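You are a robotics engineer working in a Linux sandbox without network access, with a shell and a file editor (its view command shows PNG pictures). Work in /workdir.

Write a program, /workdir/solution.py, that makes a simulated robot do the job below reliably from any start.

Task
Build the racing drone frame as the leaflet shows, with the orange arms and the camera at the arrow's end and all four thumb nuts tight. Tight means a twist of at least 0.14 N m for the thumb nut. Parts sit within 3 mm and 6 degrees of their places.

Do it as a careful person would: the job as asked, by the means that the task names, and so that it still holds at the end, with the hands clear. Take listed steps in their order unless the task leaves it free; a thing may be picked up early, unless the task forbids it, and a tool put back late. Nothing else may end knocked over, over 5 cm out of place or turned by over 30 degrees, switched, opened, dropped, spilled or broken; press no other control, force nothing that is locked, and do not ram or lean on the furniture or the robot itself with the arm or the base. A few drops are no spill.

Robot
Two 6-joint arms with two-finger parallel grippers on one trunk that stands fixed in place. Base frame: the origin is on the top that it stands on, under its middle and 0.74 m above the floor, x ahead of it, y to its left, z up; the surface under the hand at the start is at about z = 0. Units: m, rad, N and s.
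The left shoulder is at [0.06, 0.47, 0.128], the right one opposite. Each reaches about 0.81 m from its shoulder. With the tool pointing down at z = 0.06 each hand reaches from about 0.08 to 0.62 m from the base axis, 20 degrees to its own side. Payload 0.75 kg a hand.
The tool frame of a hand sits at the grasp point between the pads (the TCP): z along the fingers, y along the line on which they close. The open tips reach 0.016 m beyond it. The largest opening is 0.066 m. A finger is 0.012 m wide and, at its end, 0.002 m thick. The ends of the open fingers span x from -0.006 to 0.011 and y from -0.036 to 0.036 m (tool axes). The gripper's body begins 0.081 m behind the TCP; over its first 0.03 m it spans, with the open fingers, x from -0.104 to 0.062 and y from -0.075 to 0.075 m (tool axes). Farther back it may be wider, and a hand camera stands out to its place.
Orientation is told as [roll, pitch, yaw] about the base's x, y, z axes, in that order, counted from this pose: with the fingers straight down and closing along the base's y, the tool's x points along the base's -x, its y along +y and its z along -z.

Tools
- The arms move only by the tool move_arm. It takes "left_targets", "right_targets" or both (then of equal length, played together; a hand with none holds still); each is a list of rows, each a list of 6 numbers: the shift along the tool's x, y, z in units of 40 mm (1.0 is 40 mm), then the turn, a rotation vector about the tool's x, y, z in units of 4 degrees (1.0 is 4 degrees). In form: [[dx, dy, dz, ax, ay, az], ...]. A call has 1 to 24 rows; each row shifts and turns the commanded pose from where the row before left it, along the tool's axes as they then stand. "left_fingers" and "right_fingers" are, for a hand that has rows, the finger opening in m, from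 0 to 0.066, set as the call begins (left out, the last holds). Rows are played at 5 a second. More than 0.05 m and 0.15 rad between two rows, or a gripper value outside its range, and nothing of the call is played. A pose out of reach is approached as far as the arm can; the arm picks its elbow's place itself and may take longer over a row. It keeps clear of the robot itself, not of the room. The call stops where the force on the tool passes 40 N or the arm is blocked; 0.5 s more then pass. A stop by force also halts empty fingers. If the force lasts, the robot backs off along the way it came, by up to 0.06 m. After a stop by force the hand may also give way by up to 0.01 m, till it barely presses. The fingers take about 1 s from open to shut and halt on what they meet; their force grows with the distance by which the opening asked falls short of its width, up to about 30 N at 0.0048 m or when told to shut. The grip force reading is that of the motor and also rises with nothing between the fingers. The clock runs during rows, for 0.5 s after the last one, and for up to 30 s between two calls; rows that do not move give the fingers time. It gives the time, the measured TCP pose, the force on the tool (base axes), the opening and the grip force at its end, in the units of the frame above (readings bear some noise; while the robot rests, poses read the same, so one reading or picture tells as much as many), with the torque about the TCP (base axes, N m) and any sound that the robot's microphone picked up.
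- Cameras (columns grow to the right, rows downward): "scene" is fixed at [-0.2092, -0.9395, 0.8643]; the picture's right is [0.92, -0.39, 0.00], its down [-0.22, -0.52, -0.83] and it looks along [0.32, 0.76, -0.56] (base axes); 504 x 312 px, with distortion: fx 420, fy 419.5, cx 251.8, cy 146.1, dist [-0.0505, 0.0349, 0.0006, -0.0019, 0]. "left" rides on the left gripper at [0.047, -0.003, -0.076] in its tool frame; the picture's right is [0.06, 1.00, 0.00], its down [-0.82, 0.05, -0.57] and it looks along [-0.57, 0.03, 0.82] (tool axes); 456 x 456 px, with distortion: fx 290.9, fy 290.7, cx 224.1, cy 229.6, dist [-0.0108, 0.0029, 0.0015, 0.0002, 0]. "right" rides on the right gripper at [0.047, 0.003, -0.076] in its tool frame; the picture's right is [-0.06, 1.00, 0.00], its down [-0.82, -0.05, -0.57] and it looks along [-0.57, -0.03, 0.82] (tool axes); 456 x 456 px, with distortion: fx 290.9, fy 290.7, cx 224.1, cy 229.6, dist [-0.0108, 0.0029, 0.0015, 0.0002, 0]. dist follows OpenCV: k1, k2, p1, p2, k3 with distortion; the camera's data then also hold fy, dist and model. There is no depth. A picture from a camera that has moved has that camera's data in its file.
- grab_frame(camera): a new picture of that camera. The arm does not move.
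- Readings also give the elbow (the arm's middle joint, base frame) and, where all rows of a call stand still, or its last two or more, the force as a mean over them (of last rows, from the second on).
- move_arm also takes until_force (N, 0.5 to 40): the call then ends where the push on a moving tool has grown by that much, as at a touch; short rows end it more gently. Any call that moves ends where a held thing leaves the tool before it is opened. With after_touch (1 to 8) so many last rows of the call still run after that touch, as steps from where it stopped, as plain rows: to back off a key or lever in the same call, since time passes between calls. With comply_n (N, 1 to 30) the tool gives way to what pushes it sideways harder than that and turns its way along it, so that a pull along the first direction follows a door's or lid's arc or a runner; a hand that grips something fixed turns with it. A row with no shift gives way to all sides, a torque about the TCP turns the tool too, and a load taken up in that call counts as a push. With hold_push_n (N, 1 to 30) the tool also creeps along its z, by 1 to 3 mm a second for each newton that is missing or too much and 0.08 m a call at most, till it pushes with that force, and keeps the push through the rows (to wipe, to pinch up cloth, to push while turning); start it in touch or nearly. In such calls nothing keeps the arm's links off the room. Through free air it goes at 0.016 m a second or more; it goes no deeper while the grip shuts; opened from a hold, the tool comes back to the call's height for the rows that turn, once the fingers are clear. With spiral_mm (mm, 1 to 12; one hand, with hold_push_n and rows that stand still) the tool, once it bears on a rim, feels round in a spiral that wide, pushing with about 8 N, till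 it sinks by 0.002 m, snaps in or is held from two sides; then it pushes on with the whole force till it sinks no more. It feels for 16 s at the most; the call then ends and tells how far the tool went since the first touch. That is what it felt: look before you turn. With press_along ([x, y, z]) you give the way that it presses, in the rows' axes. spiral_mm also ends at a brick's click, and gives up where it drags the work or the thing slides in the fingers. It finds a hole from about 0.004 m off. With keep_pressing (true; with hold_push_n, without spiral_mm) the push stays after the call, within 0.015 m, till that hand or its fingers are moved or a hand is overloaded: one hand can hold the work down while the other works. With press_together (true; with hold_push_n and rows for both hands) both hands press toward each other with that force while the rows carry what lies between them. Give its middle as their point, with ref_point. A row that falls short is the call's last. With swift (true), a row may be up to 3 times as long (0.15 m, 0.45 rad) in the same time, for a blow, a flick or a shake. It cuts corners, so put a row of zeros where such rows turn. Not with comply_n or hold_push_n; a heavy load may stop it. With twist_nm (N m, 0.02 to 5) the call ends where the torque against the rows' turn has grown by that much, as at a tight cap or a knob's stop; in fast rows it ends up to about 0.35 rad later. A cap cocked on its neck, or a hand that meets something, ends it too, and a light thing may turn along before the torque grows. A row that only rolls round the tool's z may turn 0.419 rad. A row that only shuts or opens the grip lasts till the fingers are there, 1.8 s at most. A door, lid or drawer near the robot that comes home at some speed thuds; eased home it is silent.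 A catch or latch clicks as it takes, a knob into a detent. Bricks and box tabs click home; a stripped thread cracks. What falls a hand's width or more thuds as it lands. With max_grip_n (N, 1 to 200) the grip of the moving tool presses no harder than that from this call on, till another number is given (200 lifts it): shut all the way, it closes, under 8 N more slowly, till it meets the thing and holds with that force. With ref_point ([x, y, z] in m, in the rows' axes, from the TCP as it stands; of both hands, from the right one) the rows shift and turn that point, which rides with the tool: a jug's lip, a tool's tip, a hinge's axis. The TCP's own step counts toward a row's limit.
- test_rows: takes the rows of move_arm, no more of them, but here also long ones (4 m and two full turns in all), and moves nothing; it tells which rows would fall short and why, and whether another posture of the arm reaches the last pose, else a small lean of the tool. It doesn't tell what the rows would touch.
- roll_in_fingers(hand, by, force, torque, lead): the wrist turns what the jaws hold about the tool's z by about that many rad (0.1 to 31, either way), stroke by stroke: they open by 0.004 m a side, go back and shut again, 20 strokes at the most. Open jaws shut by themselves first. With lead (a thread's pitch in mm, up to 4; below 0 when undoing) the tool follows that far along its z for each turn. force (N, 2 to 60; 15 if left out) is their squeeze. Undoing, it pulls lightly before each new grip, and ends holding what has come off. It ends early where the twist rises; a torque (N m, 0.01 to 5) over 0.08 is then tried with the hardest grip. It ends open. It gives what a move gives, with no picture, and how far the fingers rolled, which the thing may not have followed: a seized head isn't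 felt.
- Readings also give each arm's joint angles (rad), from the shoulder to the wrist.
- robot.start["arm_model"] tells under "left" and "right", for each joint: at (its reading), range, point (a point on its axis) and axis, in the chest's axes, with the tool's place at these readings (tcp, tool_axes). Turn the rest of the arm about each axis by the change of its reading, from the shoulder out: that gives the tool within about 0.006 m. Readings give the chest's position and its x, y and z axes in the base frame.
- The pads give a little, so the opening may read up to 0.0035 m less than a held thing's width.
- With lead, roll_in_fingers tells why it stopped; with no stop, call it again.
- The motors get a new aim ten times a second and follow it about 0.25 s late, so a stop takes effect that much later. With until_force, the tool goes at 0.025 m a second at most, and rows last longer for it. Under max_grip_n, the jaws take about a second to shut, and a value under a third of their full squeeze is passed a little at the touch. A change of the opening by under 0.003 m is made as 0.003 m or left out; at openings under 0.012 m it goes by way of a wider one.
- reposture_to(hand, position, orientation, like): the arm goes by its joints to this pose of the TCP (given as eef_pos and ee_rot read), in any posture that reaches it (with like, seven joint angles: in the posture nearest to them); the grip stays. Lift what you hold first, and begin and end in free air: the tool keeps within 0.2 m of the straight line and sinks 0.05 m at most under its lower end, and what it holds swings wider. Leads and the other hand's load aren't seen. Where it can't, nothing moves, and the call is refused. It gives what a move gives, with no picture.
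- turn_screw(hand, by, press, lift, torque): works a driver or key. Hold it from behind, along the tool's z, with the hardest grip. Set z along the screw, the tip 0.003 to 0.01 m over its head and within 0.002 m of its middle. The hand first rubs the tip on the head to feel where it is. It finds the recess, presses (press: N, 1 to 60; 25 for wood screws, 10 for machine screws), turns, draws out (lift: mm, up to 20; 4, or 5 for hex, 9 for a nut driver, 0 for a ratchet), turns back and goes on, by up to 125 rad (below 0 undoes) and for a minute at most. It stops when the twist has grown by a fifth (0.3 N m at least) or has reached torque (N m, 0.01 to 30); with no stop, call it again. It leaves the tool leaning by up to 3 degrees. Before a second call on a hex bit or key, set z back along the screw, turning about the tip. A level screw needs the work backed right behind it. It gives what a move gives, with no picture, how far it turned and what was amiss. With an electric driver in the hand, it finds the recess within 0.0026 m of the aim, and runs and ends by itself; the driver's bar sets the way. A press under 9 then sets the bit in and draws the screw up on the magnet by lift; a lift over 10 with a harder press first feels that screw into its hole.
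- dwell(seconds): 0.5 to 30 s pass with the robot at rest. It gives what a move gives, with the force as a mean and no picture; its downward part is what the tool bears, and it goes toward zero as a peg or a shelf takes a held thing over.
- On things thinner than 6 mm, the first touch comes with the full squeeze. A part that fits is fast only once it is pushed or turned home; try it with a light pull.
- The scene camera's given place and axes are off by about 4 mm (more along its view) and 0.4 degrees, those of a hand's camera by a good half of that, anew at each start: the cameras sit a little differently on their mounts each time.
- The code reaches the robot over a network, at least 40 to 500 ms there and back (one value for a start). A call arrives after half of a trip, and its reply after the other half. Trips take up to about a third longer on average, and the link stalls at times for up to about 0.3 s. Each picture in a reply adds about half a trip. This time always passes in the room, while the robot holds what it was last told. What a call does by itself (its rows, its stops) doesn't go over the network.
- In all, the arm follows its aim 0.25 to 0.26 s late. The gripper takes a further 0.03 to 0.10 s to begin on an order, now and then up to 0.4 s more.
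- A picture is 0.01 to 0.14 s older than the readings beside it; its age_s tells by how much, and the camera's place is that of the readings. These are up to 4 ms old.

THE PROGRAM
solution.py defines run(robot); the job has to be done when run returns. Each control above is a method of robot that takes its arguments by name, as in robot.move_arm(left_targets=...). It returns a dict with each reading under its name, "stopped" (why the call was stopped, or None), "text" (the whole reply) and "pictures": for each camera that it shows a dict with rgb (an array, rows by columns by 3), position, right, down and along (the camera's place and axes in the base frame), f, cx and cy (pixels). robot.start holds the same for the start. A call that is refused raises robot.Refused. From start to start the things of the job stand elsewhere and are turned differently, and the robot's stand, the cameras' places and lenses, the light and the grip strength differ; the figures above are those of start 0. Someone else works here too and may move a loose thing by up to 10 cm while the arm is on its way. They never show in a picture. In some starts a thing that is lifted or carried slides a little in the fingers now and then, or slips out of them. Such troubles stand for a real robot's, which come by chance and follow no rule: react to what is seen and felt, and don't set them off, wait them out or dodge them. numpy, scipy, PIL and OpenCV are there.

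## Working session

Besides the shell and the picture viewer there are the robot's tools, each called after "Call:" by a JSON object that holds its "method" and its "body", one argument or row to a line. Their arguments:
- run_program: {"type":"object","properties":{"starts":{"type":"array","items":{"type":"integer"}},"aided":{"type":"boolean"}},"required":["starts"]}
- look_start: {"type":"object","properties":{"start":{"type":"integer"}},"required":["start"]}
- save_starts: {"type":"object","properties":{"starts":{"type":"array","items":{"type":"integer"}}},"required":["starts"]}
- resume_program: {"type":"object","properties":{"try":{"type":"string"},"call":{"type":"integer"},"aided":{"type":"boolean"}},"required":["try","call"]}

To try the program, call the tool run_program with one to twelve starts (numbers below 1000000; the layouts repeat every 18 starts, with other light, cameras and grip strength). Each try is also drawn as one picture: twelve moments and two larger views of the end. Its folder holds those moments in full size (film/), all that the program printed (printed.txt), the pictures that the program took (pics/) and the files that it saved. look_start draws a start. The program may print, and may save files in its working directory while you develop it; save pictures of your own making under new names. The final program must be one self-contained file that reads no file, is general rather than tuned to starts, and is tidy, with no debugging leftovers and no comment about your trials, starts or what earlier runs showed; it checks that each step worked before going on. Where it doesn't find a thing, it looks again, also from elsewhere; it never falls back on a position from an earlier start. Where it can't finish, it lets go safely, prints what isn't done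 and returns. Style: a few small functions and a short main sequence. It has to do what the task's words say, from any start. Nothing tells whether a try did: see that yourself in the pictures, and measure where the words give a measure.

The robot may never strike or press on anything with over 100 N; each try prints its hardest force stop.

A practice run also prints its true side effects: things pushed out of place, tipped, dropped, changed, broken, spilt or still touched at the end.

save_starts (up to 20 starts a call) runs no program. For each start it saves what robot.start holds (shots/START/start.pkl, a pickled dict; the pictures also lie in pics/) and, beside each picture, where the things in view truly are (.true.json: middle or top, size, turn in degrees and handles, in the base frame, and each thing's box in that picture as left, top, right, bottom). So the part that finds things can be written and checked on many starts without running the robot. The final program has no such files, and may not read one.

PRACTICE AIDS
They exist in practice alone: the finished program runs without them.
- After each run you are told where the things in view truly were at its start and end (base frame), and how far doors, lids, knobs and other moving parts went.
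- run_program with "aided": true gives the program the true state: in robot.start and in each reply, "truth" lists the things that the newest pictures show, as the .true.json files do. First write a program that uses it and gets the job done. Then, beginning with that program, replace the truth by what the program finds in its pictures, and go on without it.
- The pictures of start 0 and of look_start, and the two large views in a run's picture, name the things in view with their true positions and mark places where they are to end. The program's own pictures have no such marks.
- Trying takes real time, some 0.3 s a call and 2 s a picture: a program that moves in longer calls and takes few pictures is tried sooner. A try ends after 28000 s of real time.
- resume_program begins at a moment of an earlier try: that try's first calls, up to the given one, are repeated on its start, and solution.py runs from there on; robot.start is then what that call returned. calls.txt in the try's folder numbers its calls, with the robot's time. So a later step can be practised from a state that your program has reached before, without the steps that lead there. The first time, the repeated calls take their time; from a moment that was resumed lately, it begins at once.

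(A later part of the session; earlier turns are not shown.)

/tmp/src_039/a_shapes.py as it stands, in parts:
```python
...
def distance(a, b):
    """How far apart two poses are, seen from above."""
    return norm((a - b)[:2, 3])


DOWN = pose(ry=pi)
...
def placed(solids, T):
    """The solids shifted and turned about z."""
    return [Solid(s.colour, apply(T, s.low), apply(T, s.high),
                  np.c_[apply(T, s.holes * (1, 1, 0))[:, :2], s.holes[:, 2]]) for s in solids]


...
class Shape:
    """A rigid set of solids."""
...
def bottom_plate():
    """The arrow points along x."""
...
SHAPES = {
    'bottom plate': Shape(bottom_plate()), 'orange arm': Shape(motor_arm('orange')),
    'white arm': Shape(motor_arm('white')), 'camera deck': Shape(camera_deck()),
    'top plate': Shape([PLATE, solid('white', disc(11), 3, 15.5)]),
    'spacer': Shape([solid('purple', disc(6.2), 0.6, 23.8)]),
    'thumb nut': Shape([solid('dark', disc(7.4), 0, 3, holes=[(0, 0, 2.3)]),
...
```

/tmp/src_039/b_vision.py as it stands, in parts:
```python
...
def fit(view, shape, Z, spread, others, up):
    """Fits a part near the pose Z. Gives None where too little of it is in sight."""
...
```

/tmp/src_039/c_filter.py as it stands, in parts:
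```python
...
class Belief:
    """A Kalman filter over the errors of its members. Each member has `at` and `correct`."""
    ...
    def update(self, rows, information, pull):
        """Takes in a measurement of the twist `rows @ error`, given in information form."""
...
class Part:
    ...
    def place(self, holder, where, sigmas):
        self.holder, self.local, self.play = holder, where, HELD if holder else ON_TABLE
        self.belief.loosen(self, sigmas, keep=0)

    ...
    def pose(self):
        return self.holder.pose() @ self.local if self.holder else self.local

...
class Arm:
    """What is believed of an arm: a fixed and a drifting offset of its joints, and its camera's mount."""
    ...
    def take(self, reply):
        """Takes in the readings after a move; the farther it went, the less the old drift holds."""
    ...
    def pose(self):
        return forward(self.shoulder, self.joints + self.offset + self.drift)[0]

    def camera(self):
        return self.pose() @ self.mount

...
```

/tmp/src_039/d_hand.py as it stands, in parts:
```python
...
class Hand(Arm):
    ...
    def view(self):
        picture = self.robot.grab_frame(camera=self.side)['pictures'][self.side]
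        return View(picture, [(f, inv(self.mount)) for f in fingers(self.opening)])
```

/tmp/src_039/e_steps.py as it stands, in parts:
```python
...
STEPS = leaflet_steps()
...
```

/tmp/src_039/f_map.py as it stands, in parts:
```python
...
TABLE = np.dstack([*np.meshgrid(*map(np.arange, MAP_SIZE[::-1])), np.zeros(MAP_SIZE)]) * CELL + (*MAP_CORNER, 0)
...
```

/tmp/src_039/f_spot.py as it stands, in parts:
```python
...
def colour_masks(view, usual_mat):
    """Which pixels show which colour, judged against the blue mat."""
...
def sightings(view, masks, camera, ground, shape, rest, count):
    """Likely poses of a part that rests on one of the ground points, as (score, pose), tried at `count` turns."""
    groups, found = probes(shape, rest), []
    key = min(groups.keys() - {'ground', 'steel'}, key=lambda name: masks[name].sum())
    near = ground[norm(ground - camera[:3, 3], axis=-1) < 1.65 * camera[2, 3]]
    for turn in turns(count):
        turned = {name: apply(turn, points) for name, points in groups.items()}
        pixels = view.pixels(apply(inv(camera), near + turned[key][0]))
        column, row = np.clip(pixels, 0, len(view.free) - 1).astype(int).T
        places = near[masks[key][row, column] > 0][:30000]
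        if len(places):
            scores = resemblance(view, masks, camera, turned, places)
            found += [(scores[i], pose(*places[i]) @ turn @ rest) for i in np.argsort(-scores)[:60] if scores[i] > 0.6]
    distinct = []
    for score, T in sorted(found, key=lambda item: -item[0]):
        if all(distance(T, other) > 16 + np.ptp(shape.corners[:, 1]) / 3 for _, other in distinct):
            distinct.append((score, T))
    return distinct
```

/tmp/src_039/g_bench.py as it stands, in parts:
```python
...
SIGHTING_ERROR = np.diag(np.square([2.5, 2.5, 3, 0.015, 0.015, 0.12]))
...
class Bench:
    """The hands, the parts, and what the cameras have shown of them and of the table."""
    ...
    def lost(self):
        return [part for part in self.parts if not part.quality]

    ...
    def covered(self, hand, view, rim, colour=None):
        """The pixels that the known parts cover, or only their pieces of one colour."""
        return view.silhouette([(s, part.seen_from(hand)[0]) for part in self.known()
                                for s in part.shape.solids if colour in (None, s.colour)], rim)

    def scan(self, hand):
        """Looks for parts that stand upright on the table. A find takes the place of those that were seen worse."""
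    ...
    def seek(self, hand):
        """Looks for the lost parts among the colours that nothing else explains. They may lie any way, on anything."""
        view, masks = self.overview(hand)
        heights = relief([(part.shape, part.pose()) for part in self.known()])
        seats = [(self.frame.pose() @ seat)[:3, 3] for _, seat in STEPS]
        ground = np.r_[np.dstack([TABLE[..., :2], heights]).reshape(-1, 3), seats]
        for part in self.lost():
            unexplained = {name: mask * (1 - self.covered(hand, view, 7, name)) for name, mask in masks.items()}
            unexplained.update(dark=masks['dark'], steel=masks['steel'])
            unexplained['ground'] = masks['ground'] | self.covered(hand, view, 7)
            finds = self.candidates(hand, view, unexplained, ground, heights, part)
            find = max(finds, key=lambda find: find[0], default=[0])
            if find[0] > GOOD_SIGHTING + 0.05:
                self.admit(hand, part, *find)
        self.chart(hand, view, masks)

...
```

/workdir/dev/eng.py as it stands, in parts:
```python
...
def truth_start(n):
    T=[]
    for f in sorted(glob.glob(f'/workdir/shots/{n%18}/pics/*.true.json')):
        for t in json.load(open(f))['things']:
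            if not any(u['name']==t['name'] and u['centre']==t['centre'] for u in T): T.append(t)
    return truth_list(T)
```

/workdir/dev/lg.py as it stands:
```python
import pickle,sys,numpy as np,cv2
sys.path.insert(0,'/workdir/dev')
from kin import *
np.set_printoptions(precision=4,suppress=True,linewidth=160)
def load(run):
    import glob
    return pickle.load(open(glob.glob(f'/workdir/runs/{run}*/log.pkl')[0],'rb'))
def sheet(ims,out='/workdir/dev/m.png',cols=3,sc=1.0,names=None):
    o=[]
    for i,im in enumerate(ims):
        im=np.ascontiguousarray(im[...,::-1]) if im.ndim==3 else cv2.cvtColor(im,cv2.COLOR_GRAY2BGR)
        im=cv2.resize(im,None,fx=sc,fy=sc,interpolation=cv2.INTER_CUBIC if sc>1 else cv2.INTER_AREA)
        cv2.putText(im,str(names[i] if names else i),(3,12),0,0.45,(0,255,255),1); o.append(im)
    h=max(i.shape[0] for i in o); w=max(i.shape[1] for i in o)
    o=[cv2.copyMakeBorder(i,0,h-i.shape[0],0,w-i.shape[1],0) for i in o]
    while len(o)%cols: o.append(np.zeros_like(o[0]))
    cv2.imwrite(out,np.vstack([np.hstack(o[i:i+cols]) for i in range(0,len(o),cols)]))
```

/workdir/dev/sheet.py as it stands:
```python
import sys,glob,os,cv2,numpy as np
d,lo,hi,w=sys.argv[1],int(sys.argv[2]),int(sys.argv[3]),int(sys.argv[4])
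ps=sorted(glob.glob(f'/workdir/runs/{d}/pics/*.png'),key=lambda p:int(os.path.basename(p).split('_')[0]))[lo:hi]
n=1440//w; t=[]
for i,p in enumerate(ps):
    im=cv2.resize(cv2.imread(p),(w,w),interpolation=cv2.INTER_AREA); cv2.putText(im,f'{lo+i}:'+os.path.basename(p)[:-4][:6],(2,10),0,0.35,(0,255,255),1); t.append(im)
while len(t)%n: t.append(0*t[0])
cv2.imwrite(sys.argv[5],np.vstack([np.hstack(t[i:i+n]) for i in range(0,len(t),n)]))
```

View /workdir/dev/m1.png

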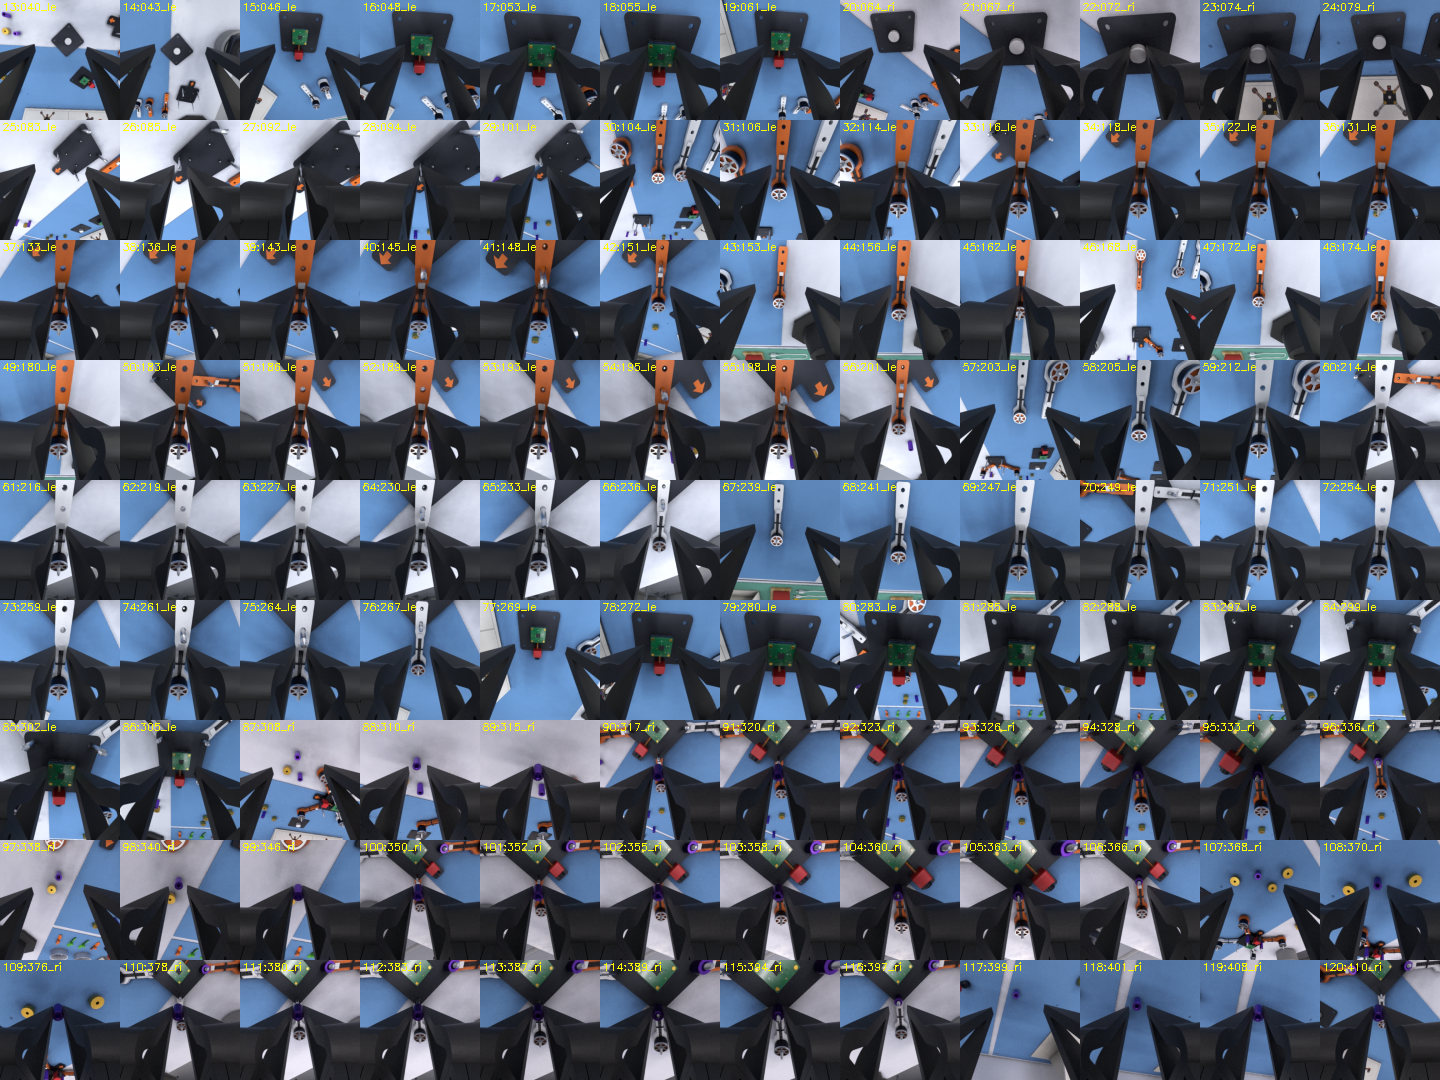

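View /workdir/dev/m2.png

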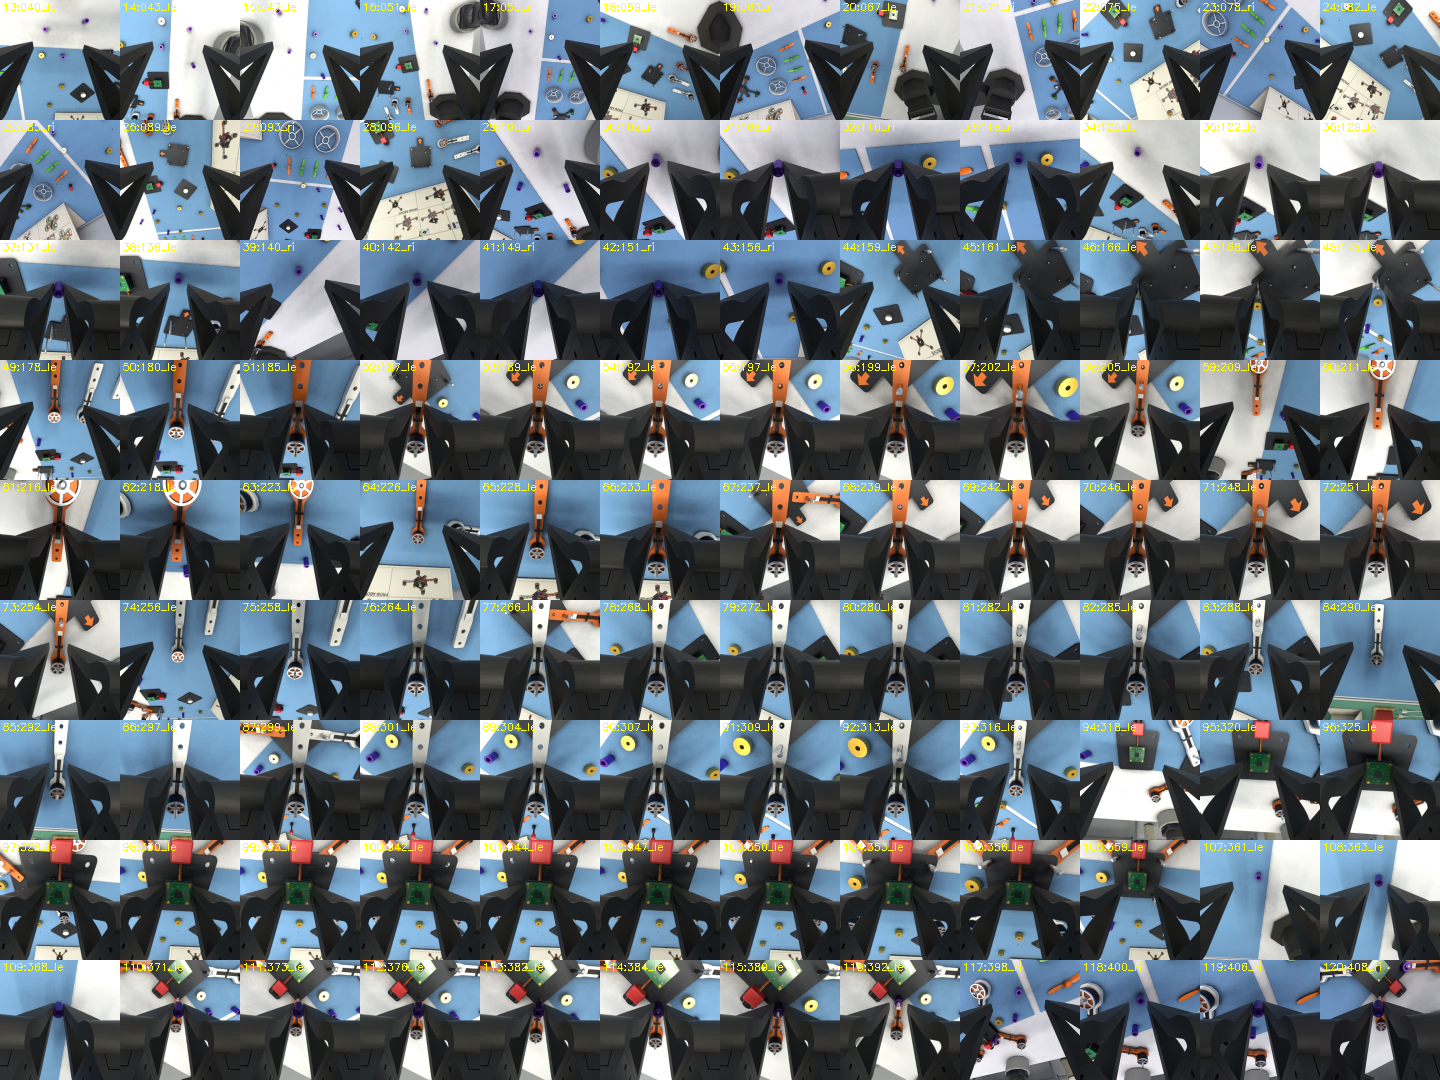

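```bash
cd /workdir; python dev/sheet.py 039_start2037 150 231 160 dev/m2.png
```

```text
(no output)
```

View /workdir/dev/m2.png

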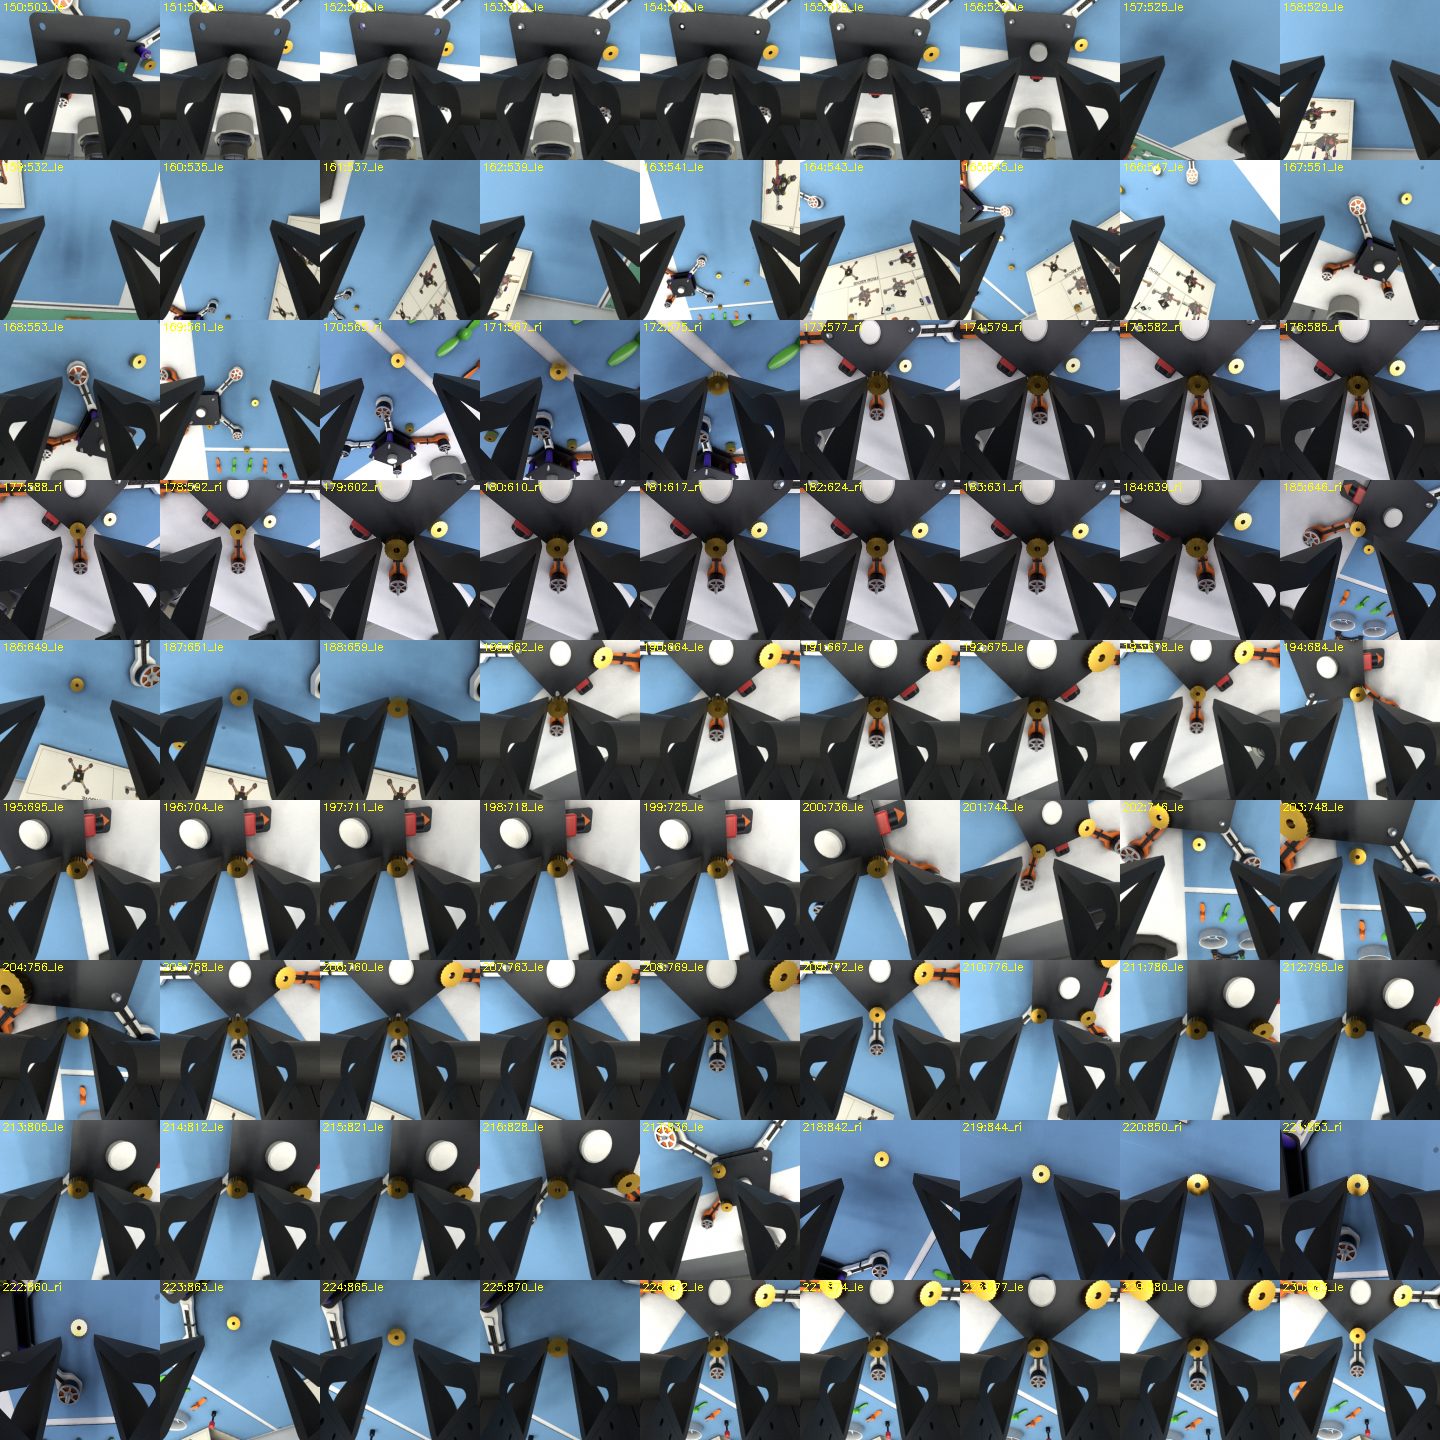

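Call:
{"method": "save_starts", "body": {
  "starts": [2037]
}}

```text
shots/2037: start.pkl, pics/000_scene.true.json, pics/000_right.true.json, pics/000_left.true.json
```

```bash
cd /workdir; cat dev/eng.py; cat runs/039_start2037/pics/043_left.json; echo; ls runs/039_start2037/pics/*.png | sort -t/ -k4 -n | head -32 | xargs -n1 basename | tr '\n' ' '; cat dev/sa.py | head -50
```

```text
import glob,pickle,json,time,sys
_src=''.join(open(f).read() for f in sorted(glob.glob('/workdir/src/[a-z]_*.py')))
open('/workdir/dev/_all.py','w').write(_src)
exec(compile(_src,'/workdir/dev/_all.py','exec'))
from lg import sheet,load
np.set_printoptions(precision=3,suppress=True,linewidth=170)
def overlay(view,items,up,sc=2,crop=False):
    im=cv2.resize(np.clip(view.rgb,0,255).astype(np.uint8),None,fx=sc,fy=sc,interpolation=cv2.INTER_CUBIC); U=[]
    for i,(shape,Z) in enumerate(items):
        e=outline(view,shape,Z,items[:i]+items[i+1:],up)
        if not len(e.points): continue
        off,cl=edge_offsets(view,e,Z,2); u=view.pixels(apply(Z,e.points)); U.append(u)
        for p,o,c in zip(u,off,cl): cv2.circle(im,tuple((((p+.5)*sc-.5)*16).astype(int)),12,(0,255,0) if c>.4 and abs(o)<0.9 else (255,0,0),-1,cv2.LINE_AA,4)
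    if crop and U:
        lo=np.clip(U[0].min(0)-10,0,456).astype(int)*sc; hi=np.clip(U[0].max(0)+10,0,456).astype(int)*sc; im=im[lo[1]:hi[1],lo[0]:hi[0]]
    return im
def truth_pose(t,kind):
    x,y=np.array(t['centre'][:2])*1e3; a=np.radians(t['yaw'])
    if kind=='bottom plate': return pose(x,y,rz=a-pi/2)@pose(-16)
    if kind=='camera deck': return pose(x,y,rz=a-pi/2)@pose(-9)
    if kind.endswith('arm'): return pose(x,y,rz=a)@pose(-34,0,1)@pose(ry=-0.03)
    if kind=='leaflet': return pose(x,y,rz=a+pi/2)
    return pose(x,y,rz=a)
def truth_list(things):
    arms=sorted([t for t in things if t['name']=='motor arm'],key=lambda t:t['centre'][0]); out=[]
    for t in things:
        k=t['name']
        if k=='motor arm': k='orange arm' if arms.index(t)<2 else 'white arm'
        if k=='racing frame leaflet': k='leaflet'
        if k in SHAPES: out.append((k,truth_pose(t,k)))
    return out
def truth_start(n):
    T=[]
    for f in sorted(glob.glob(f'/workdir/shots/{n%18}/pics/*.true.json')):
        for t in json.load(open(f))['things']:
            if not any(u['name']==t['name'] and u['centre']==t['centre'] for u in T): T.append(t)
    return truth_list(T)
{"position": [0.1773, -0.0342, 0.2658], "right": [-0.9919, -0.0927, 0.0873], "down": [-0.0575, 0.938, 0.342], "along": [-0.1136, 0.3342, -0.9356], "f": 290.9, "cx": 224.1, "cy": 229.6, "fy": 290.7, "dist": [-0.0108, 0.0029, 0.0015, 0.0002, 0], "model": "radial", "age_s": 0.076}
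000_left.png 000_right.png 000_scene.png 004_left.png 007_left.png 010_left.png 014_left.png 018_left.png 022_right.png 025_right.png 028_right.png 032_right.png 036_right.png 040_left.png 043_left.png 047_left.png 051_left.png 055_right.png 059_left.png 063_right.png 067_left.png 071_right.png 075_left.png 078_right.png 082_left.png 085_right.png 089_left.png 093_right.png 096_left.png 100_right.png 102_right.png 108_right.png # survey accuracy over runs
from sv import *
for run in sys.argv[1:]:
    try: b=surveyed(run)
    except Exception as e: print(run,'ERR',repr(e)[:60]); continue
    n=int(run.split('start')[1]); out=[]
    left=list(b.parts)
    for k,T in truth_start(n):
        c=[p for p in left if p.kind==k and p.quality and distance(p.pose(),T)<12]
        if c: left.remove(min(c,key=lambda p:distance(p.pose(),T)))
        else: out.append(('missed',k,T[:2,3].round().tolist()))
    print(run,out,[(p.kind,p.pose()[:2,3].round().tolist(),round(float(p.quality),2)) for p in left],'minq %.2f'%min(p.quality for p in b.parts),flush=True)
```

```bash
cd /workdir; export OMP_NUM_THREADS=1 OPENBLAS_NUM_THREADS=1; cat > dev/pr.py <<'EOF'
# replay of the survey from the saved pictures of a clean run
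from eng import *
import os
class Fake:
    def __init__(s,n):
        s.start=pickle.load(open(f'/workdir/shots/{n}/start.pkl','rb')); s.pic=None
    def grab_frame(s,camera): return {'pictures':{camera:s.pic}}
def pics(run): return sorted(glob.glob(f'/workdir/runs/{run}/pics/*.png'),key=lambda p:int(os.path.basename(p).split('_')[0]))
def setup(run):
    r=Fake(int(run.split('start')[1])); b=Bench(r); b.nominal={}
    for h in b.hands: b.nominal[h]=Arm(Belief(),h.side,r.start).mount
    return r,b
def goto(r,b,p,opening=0.0659):
    d=json.load(open(p[:-4]+'.json')); d['rgb']=cv2.imread(p)[...,::-1].copy(); r.pic=d
    h=b.hands['right' in os.path.basename(p)]
    C=pose(*1000*np.array(d['position'])); C[:3,:3]=Rotation.from_matrix(np.c_[d['right'],d['down'],d['along']]).as_matrix()
    T=C@inv(b.nominal[h]); s=h.side
    h.take({s+'_eef_pos':T[:3,3]/1000,s+'_ee_rot':Rotation.from_matrix((T@inv(DOWN))[:3,:3]).as_euler('xyz'),s+'_grip_width':opening,s+'_torque':[0,0,0]})
    return h
def show(b,kind=None): return ' '.join('%s(%.0f %.0f %.0f|%.2f)'%(p.kind[:3],*p.pose()[:3,3],p.quality) for p in b.parts if p.quality and kind in (None,p.kind))
if __name__=='__main__':
    run=sys.argv[1]; r,b=setup(run); P=pics(run)
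    for i,p in enumerate(P[3:int(sys.argv[2])]):
        h=goto(r,b,p); (b.scan if i<10 else b.seek)(h)
        print(i+3,os.path.basename(p),[q.kind[:3] for q in b.lost()] if i>6 else '',show(b,'thumb nut'))
    print(show(b))
EOF
cd dev; python pr.py 039_start2037 29; python sheet.py 039_start2037 3 15 360 m2.png
```

```text
3 004_left.png  thu(361 482 -0|0.72) thu(420 438 -0|0.63)
4 007_left.png  thu(357 480 -0|0.72) thu(355 -145 -0|0.77) thu(364 33 0|0.99) thu(475 -15 0|0.95)
5 010_left.png  thu(357 480 -0|0.72) thu(361 -147 -0|0.77) thu(368 32 0|0.99) thu(480 -16 0|0.95)
6 014_left.png  thu(358 482 -0|0.72) thu(361 -145 -0|0.77) thu(369 34 0|0.99) thu(480 -14 0|0.95)
7 018_left.png  thu(357 482 -0|0.72) thu(358 -145 -0|0.77) thu(367 33 0|0.99) thu(478 -15 0|0.95)
8 022_right.png  thu(357 482 -0|0.72) thu(358 -145 -0|0.77) thu(367 33 0|0.99) thu(478 -15 0|0.95)
9 025_right.png  thu(357 478 -0|0.72) thu(348 -147 0|0.97) thu(360 30 0|0.99) thu(470 -20 0|0.95)
10 028_right.png ['whi', 'spa'] thu(357 478 -0|0.72) thu(348 -147 0|0.97) thu(360 30 0|0.99) thu(470 -20 0|0.95)
11 032_right.png ['whi', 'spa'] thu(357 478 -0|0.72) thu(348 -147 0|0.97) thu(360 30 0|0.99) thu(471 -19 0|0.95)
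12 036_right.png ['whi'] thu(357 478 -0|0.72) thu(349 -147 0|0.97) thu(361 30 0|0.99) thu(471 -19 0|0.95)
13 040_left.png ['whi'] thu(357 477 -0|0.72) thu(348 -148 0|0.97) thu(360 29 0|0.99) thu(471 -20 -0|0.95)
14 043_left.png ['whi'] thu(357 478 -0|0.72) thu(348 -148 0|0.97) thu(360 30 0|0.99) thu(471 -20 -0|0.95)
15 047_left.png ['whi'] thu(357 478 -0|0.72) thu(349 -148 -0|0.97) thu(361 30 0|0.99) thu(471 -20 -0|0.95)
16 051_left.png ['whi'] thu(357 477 -0|0.72) thu(349 -148 -0|0.97) thu(361 30 0|0.99) thu(471 -20 -0|0.95)
17 055_right.png ['whi'] thu(357 477 -0|0.72) thu(349 -148 -0|0.97) thu(361 30 0|0.99) thu(471 -20 -0|0.95)
18 059_left.png ['whi'] thu(357 477 -0|0.72) thu(349 -148 -0|0.97) thu(361 30 0|0.99) thu(471 -20 -0|0.95)
19 063_right.png ['whi'] thu(357 477 -0|0.72) thu(349 -148 -0|0.97) thu(361 30 0|0.99) thu(471 -20 -0|0.95)
20 067_left.png ['whi'] thu(357 478 -0|0.72) thu(349 -147 -0|0.97) thu(361 30 0|0.99) thu(471 -20 -0|0.95)
21 071_right.png ['whi'] thu(357 478 -0|0.72) thu(349 -147 -0|0.97) thu(361 30 0|0.99) thu(471 -20 -0|0.95)
22 075_left.png ['whi'] thu(357 478 -0|0.72) thu(349 -148 -0|0.97) thu(361 30 0|0.99) thu(471 -20 -0|0.95)
23 078_right.png ['whi'] thu(357 477 -0|0.72) thu(347 -148 0|0.97) thu(360 29 0|0.99) thu(470 -21 -0|0.95)
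24 082_left.png ['whi'] thu(357 477 -0|0.72) thu(347 -148 0|0.97) thu(360 29 0|0.99) thu(470 -21 -0|0.95)
25 085_right.png ['whi'] thu(357 477 -0|0.72) thu(347 -148 0|0.97) thu(360 29 0|0.99) thu(469 -21 -0|0.95)
26 089_left.png ['whi'] thu(356 477 -0|0.72) thu(347 -148 0|0.97) thu(359 29 0|0.99) thu(469 -21 -0|0.95)
27 093_right.png ['whi'] thu(356 477 -0|0.72) thu(346 -148 0|0.97) thu(359 29 0|0.99) thu(469 -21 -0|0.95)
28 096_left.png [] thu(357 477 -0|0.72) thu(346 -148 0|0.97) thu(359 29 0|0.99) thu(469 -21 -0|0.95)
bot(379 288 1|0.98) ora(282 467 1|0.97) ora(153 292 1|0.83) whi(415 449 1|0.91) whi(357 459 3|0.91) cam(238 169 -0|0.94) spa(224 23 0|1.00) spa(140 -38 -0|1.00) spa(110 83 0|1.00) spa(275 -136 -0|0.93) top(399 126 -0|0.96) thu(357 477 -0|0.72) thu(346 -148 0|0.97) thu(359 29 0|0.99) thu(469 -21 -0|0.95)
```

View /workdir/dev/m2.png

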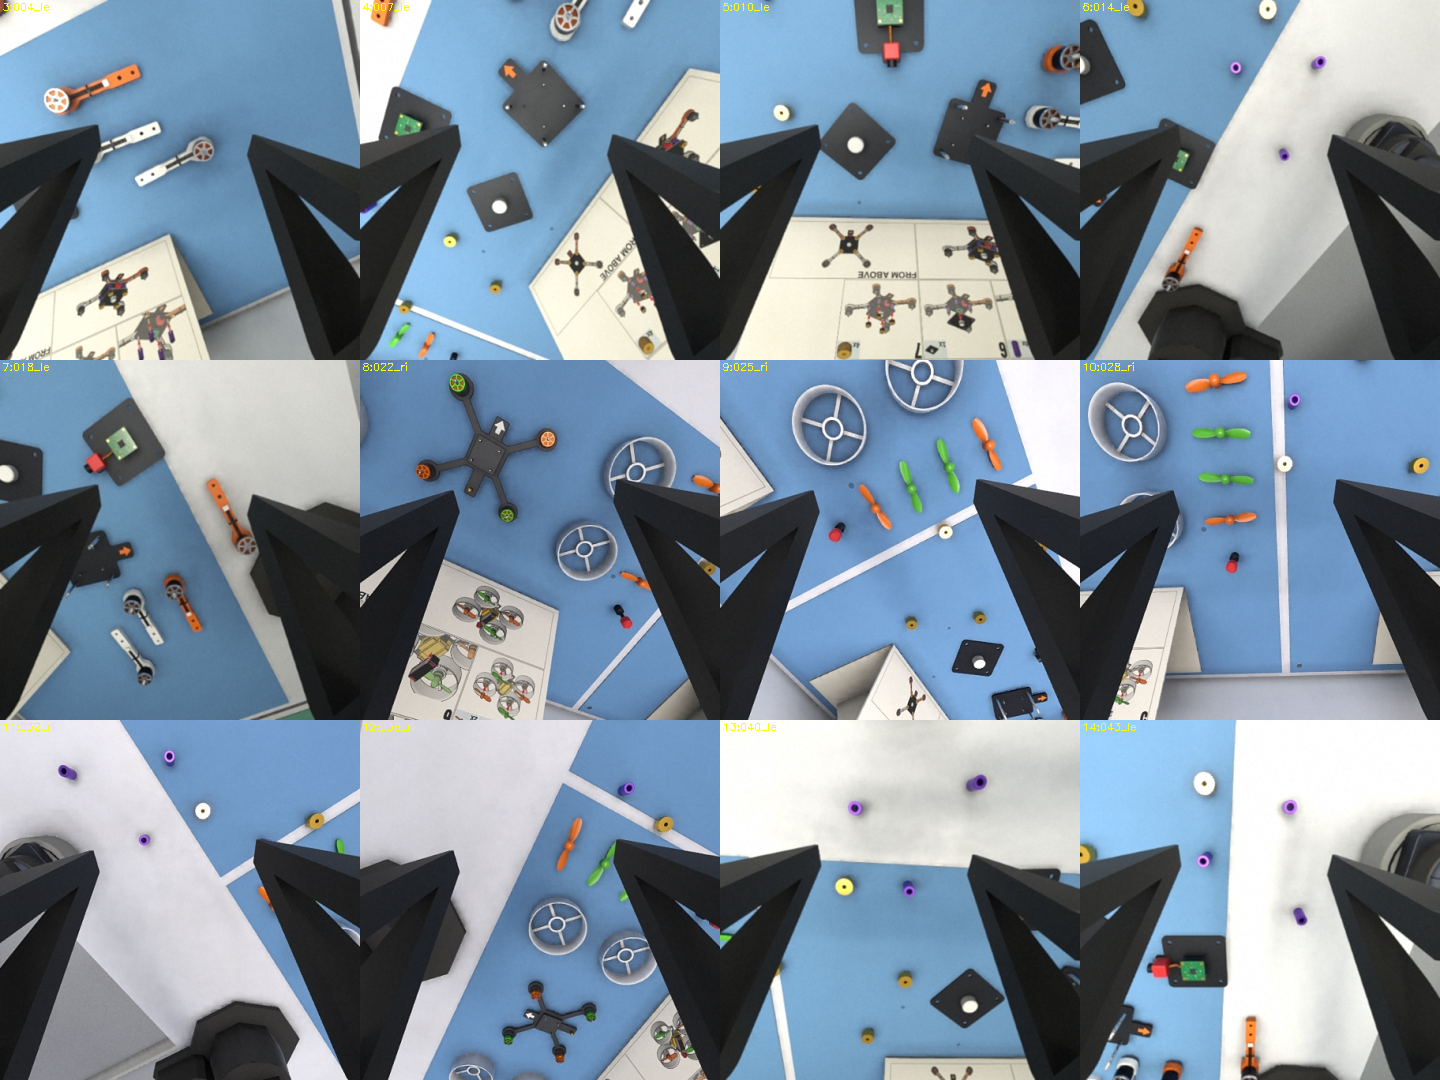

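```bash
cd /workdir/dev; export OMP_NUM_THREADS=1 OPENBLAS_NUM_THREADS=1; cat > pr2.py <<'EOF'
from pr import *
run='039_start2037'; r,b=setup(run); P=pics(run); t=[]
for i in (3,6,10,11,13,163,165,166):
    h=goto(r,b,P[i]); v=h.view(); m=colour_masks(v,b.mat_colours[h]); cam=h.camera(); out=[]
    for z in (0,30):
      for s,T in sightings(v,m,cam,TABLE+(0,0,z),SHAPES['thumb nut'],np.eye(4),1):
        f=fit(v,SHAPES['thumb nut'],inv(cam)@T,SIGHTING_ERROR,[],cam[2,:3])
        out.append('(%.0f %.0f %d: %.2f %s)'%(*T[:3,3],s,f and '%.2f'%f.match))
    print(i,*out)
    im=np.clip(v.rgb,0,255).astype(np.uint8); im[m['brass']>0]=(255,0,255); t.append(cv2.resize(im[...,::-1],(360,360)))
cv2.imwrite('m2.png',np.vstack([np.hstack(t[:4]),np.hstack(t[4:])]))
EOF
python pr2.py
```

```text
3 (417 399 0: 0.97 0.66) (360 447 0: 0.95 0.76) (357 417 0: 0.93 0.46) (417 429 0: 0.92 0.57) (195 336 0: 0.89 0.14) (537 207 0: 0.88 0.36) (537 174 0: 0.86 0.40) (540 288 0: 0.84 0.37) (540 312 0: 0.84 0.33) (411 408 30: 0.95 0.54) (519 222 30: 0.92 0.25) (357 435 30: 0.89 0.45) (522 252 30: 0.86 0.30) (522 189 30: 0.86 0.34) (519 303 30: 0.85 0.29) (519 339 30: 0.85 0.24)
6 (159 105 0: 1.00 0.16) (132 105 0: 1.00 0.00) (102 114 0: 1.00 0.00) (144 84 0: 1.00 0.00) (135 105 30: 1.00 0.00) (162 87 30: 1.00 0.17) (111 105 30: 1.00 0.00) (132 81 30: 1.00 0.00)
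10 (381 3 0: 1.00 0.98) (354 -165 0: 0.96 0.99) (255 -162 0: 0.87 0.25) (330 -168 0: 0.86 0.21) (306 -165 0: 0.85 0.25) (630 -192 0: 0.80 0.29) (570 -186 0: 0.75 0.36) (282 -162 0: 0.74 0.18) (378 -15 30: 1.00 0.91) (354 -165 30: 0.89 0.96) (288 -165 30: 0.79 0.27) (318 -165 30: 0.77 0.20) (264 -162 30: 0.75 0.16) (600 -189 30: 0.75 0.22) (549 -183 30: 0.69 0.19)
11 (192 9 0: 1.00 0.16) (171 54 0: 1.00 0.00) (198 33 0: 1.00 0.16) (171 18 0: 1.00 0.00) (156 -480 30: 1.00 0.09) (171 21 30: 1.00 0.00) (192 12 30: 1.00 0.16) (192 -12 30: 1.00 0.15) (168 45 30: 1.00 0.00)
13 (171 27 0: 1.00 0.13) (144 162 0: 1.00 0.00) (144 36 0: 1.00 0.00) (156 141 0: 1.00 0.00) (168 57 0: 1.00 0.15) (141 60 0: 1.00 0.00) (144 138 30: 1.00 0.00) (147 30 30: 1.00 0.00) (147 111 30: 1.00 0.00) (165 45 30: 1.00 0.13) (204 -60 30: 1.00 0.98)
163 (165 54 0: 0.99 0.19) (336 -15 0: 0.96 1.00) (450 -69 0: 0.95 1.00) (510 324 0: 0.84 0.20) (510 255 0: 0.84 0.21) (96 -51 30: 1.00 0.00) (342 18 30: 0.96 1.00) (183 75 30: 0.96 0.19) (444 -30 30: 0.95 1.00)
165 (171 57 0: 1.00 0.14) (453 -60 0: 0.96 0.98) (444 -192 0: 0.95 0.27) (474 -192 0: 0.94 0.29) (540 -189 0: 0.93 0.33) (510 -189 0: 0.91 0.31) (567 -186 0: 0.85 0.33) (186 69 30: 1.00 0.13) (441 -33 30: 0.95 0.98) (450 -156 30: 0.91 0.31) (510 -153 30: 0.91 0.31) (540 -153 30: 0.86 0.35) (486 -153 30: 0.85 0.31) (576 -150 30: 0.85 0.31) (501 147 30: 0.80 0.25) (600 -150 30: 0.80 0.32)
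166 (348 -6 0: 1.00 0.90) (516 153 0: 0.92 0.26) (300 75 0: 0.88 0.49) (522 -3 0: 0.86 0.26) (519 222 0: 0.85 0.25) (516 315 0: 0.85 0.25) (516 180 0: 0.84 0.35) (516 381 0: 0.84 0.33) (516 348 0: 0.84 0.24) (519 264 0: 0.83 0.32) (348 9 30: 1.00 0.97) (501 156 30: 0.92 0.20) (306 84 30: 0.87 0.48) (504 363 30: 0.86 0.33) (498 231 30: 0.86 0.24) (507 15 30: 0.85 0.25) (501 315 30: 0.85 0.24) (507 210 30: 0.84 0.26)
```

View /workdir/dev/m2.png

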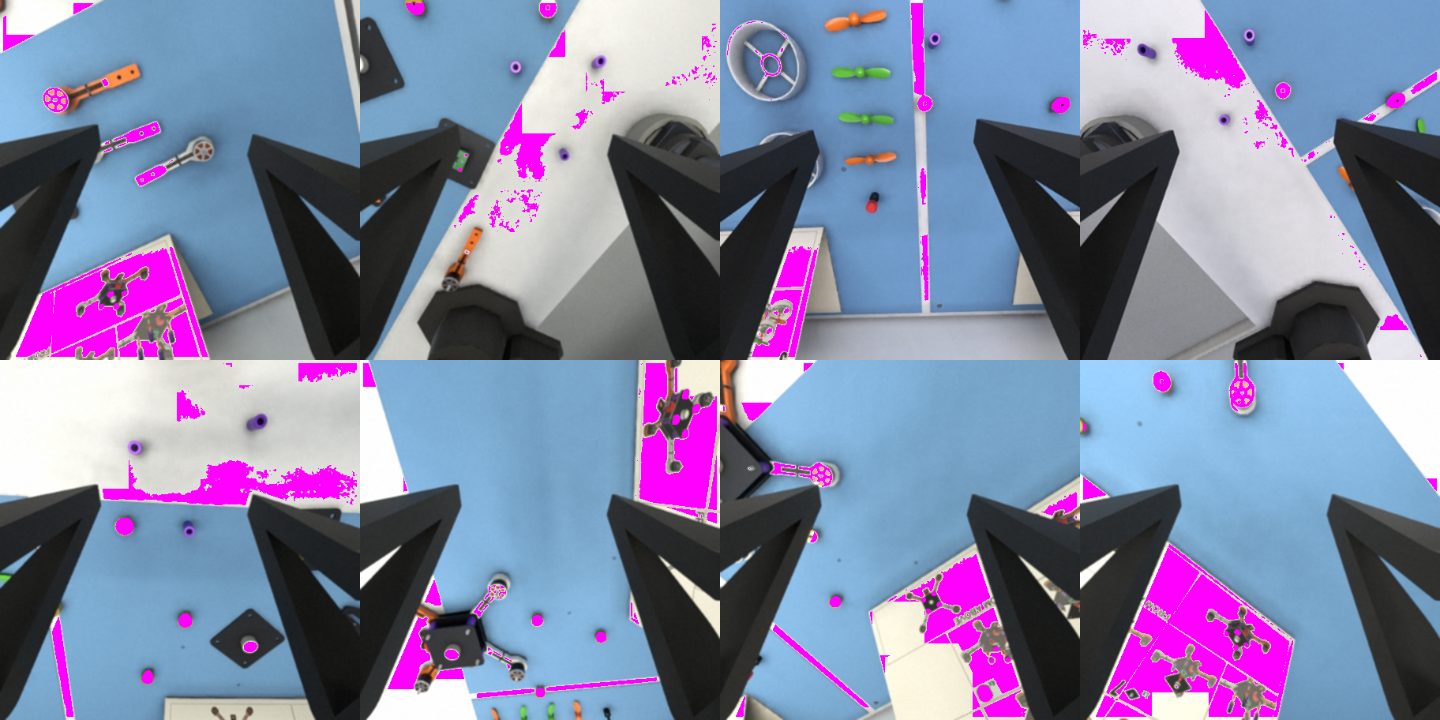

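Call:
{"method": "save_starts", "body": {
  "starts": [2026,2027,2028,2029,2030,2031,2032,2033,2034,2035,2036]
}}

```text
shots/2026: start.pkl, pics/000_scene.true.json, pics/000_right.true.json, pics/000_left.true.json
shots/2027: start.pkl, pics/000_scene.true.json, pics/000_right.true.json, pics/000_left.true.json
shots/2028: start.pkl, pics/000_scene.true.json, pics/000_right.true.json, pics/000_left.true.json
shots/2029: start.pkl, pics/000_scene.true.json, pics/000_right.true.json, pics/000_left.true.json
shots/2030: start.pkl, pics/000_scene.true.json, pics/000_right.true.json, pics/000_left.true.json
shots/2031: start.pkl, pics/000_scene.true.json, pics/000_right.true.json, pics/000_left.true.json
shots/2032: start.pkl, pics/000_scene.true.json, pics/000_right.true.json, pics/000_left.true.json
shots/2033: start.pkl, pics/000_scene.true.json, pics/000_right.true.json, pics/000_left.true.json
shots/2034: start.pkl, pics/000_scene.true.json, pics/000_right.true.json, pics/000_left.true.json
shots/2035: start.pkl, pics/000_scene.true.json, pics/000_right.true.json, pics/000_left.true.json
shots/2036: start.pkl, pics/000_scene.true.json, pics/000_right.true.json, pics/000_left.true.json
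```

```bash
cd /workdir/dev; export OMP_NUM_THREADS=1 OPENBLAS_NUM_THREADS=1; cat > pr3.py <<'EOF'
# seek for a nut near the built frame in 2037
from pr import *
run='039_start2037'; r,b=setup(run); P=pics(run)
for i,p in enumerate(P[3:13]): b.scan(goto(r,b,p))
nuts=[p for p in b.parts if p.kind=='thumb nut']
b.parts=[b.frame]+[p for p in b.parts if p.kind.endswith('arm')]+nuts
b.frame.place(None,pose(220,20,rz=pi),(10,10,0.2,0.002,0.002,0.05))
for p,(k,seat) in zip(b.parts[1:5],STEPS): p.place(b.frame,seat,(0.25,0.25,0.2,0.004,0.004,0.02)); p.quality=1; b.fitted.append(p)
b.frame.shape=Shape(bottom_plate()+[s for k,seat in STEPS[4:10] for s in placed(SHAPES[k].solids,seat)])
far=min(nuts,key=lambda p:min(distance(p.pose(),pose(357,477)),distance(p.pose(),pose(227,-57))))
for i in (163,164,165,166,169):
    far.quality=0; h=goto(r,b,P[i]); t=time.time(); b.seek(h); print(i,show(b,'thumb nut'),show(b,'bottom plate'),'%.1fs'%(time.time()-t))
EOF
echo before; python pr3.py
python - <<'EOF'
def sub(fn, a, b):
    p='/workdir/src/'+fn; s=open(p).read(); assert s.count(a)==1,(fn,a,s.count(a)); open(p,'w').write(s.replace(a,b))
sub('g_bench.py', """            unexplained.update(dark=masks['dark'], steel=masks['steel'])
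            unexplained['ground'] = masks['ground'] | self.covered(hand, view, 7)
""", """            known = self.covered(hand, view, 7)
            unexplained.update(dark=masks['dark'], steel=masks['steel'], ground=masks['ground'] | known)
            unexplained['brass'] *= 1 - masks['white'] * known  # glare on a known part is no nut
""")
EOF
echo after seek fix; python pr3.py
```

```text
before
163 thu(222 17 41|0.96) thu(349 -148 0|0.97) thu(361 30 0|0.99) thu(471 -20 0|0.95) bot(222 17 0|0.98) 2.5s
164 thu(349 -147 0|0.97) thu(361 30 0|0.99) thu(471 -20 0|0.95) bot(222 17 0|0.98) 1.3s
165 thu(348 -148 0|0.97) thu(361 30 0|0.99) thu(471 -20 0|0.95) bot(222 16 0|0.98) 1.8s
166 thu(348 -148 0|0.97) thu(360 30 0|0.99) thu(471 -20 0|0.95) bot(222 17 0|0.98) 1.5s
169 thu(228 -51 -0|0.99) thu(348 -147 0|0.97) thu(360 30 0|0.99) thu(470 -19 -0|0.95) bot(222 17 0|0.98) 1.7s
after seek fix
163 thu(349 -148 0|0.97) thu(361 30 0|0.99) thu(471 -20 0|0.95) bot(222 17 0|0.98) 2.7s
164 thu(349 -147 0|0.97) thu(361 30 0|0.99) thu(471 -20 0|0.95) bot(222 17 0|0.98) 1.8s
165 thu(349 -148 0|0.97) thu(361 30 0|0.99) thu(471 -20 0|0.95) bot(222 16 0|0.98) 2.1s
166 thu(348 -148 0|0.97) thu(360 30 0|0.99) thu(471 -20 0|0.95) bot(222 17 0|0.98) 1.9s
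169 thu(228 -51 -0|0.99) thu(348 -147 0|0.97) thu(360 30 0|0.99) thu(471 -19 0|0.95) bot(222 17 0|0.98) 2.2s
```

```bash
cd /workdir/dev; export OMP_NUM_THREADS=1 OPENBLAS_NUM_THREADS=1; cat > pr4.py <<'EOF'
# survey accuracy from the pictures of any run
from pr import *
def check(run):
    n=int(run.split('start')[1])
    if os.path.exists(f'/workdir/runs/{run}/log.pkl'):
        r=Fake(0); r.start=pickle.load(open(f'/workdir/runs/{run}/log.pkl','rb'))[0]; b=Bench(r); b.nominal={h:Arm(Belief(),h.side,r.start).mount for h in b.hands}
    else: r,b=setup(run)
    t=time.process_time(); worst=0
    for p in pics(run)[3:13]:
        t1=time.process_time(); b.scan(goto(r,b,p)); worst=max(worst,time.process_time()-t1)
    left=list(b.parts); out=[]
    for k,T in truth_start(n):
        c=[p for p in left if p.kind[-3:]==k[-3:] and p.quality and distance(p.pose(),T)<14]
        if c: left.remove(min(c,key=lambda p:distance(p.pose(),T)))
        else: out.append(('missed',k,T[:2,3].round().tolist()))
    print(run,out,[(p.kind[:3],p.pose()[:2,3].round().tolist(),round(float(p.quality),2)) for p in left],'minq %.2f'%min(p.quality for p in b.parts),'%.0fs %.1f'%(time.process_time()-t,worst),flush=True)
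for run in sys.argv[1:]: check(run)
EOF
A=$(cd ../runs; ls -d 039_*); (python pr4.py $(echo $A | cut -d' ' -f1-6) > /tmp/b1.txt &); python pr4.py $(echo $A | cut -d' ' -f7-12) > /tmp/b2.txt; sleep 15; cat /tmp/b1.txt /tmp/b2.txt
python - <<'EOF'
def sub(fn, a, b):
    p='/workdir/src/'+fn; s=open(p).read(); assert s.count(a)==1,(fn,a,s.count(a)); open(p,'w').write(s.replace(a,b))
sub('f_spot.py', """            found += [(scores[i], pose(*places[i]) @ turn @ rest) for i in np.argsort(-scores)[:60] if scores[i] > 0.6]
""", """            best = np.argsort(-scores)[:3000 // count]
            found += [(scores[i], pose(*places[i]) @ turn @ rest) for i in best if scores[i] > 0.6]
""")
EOF
echo AFTER; (python pr4.py $(echo $A | cut -d' ' -f1-6) > /tmp/b1.txt &); python pr4.py $(echo $A | cut -d' ' -f7-12) > /tmp/b2.txt; sleep 15; cat /tmp/b1.txt /tmp/b2.txt
```

```text
Still running in the background as job /tmp/bash_jobs.1000/d0e66220b481 (pid 13940).
```

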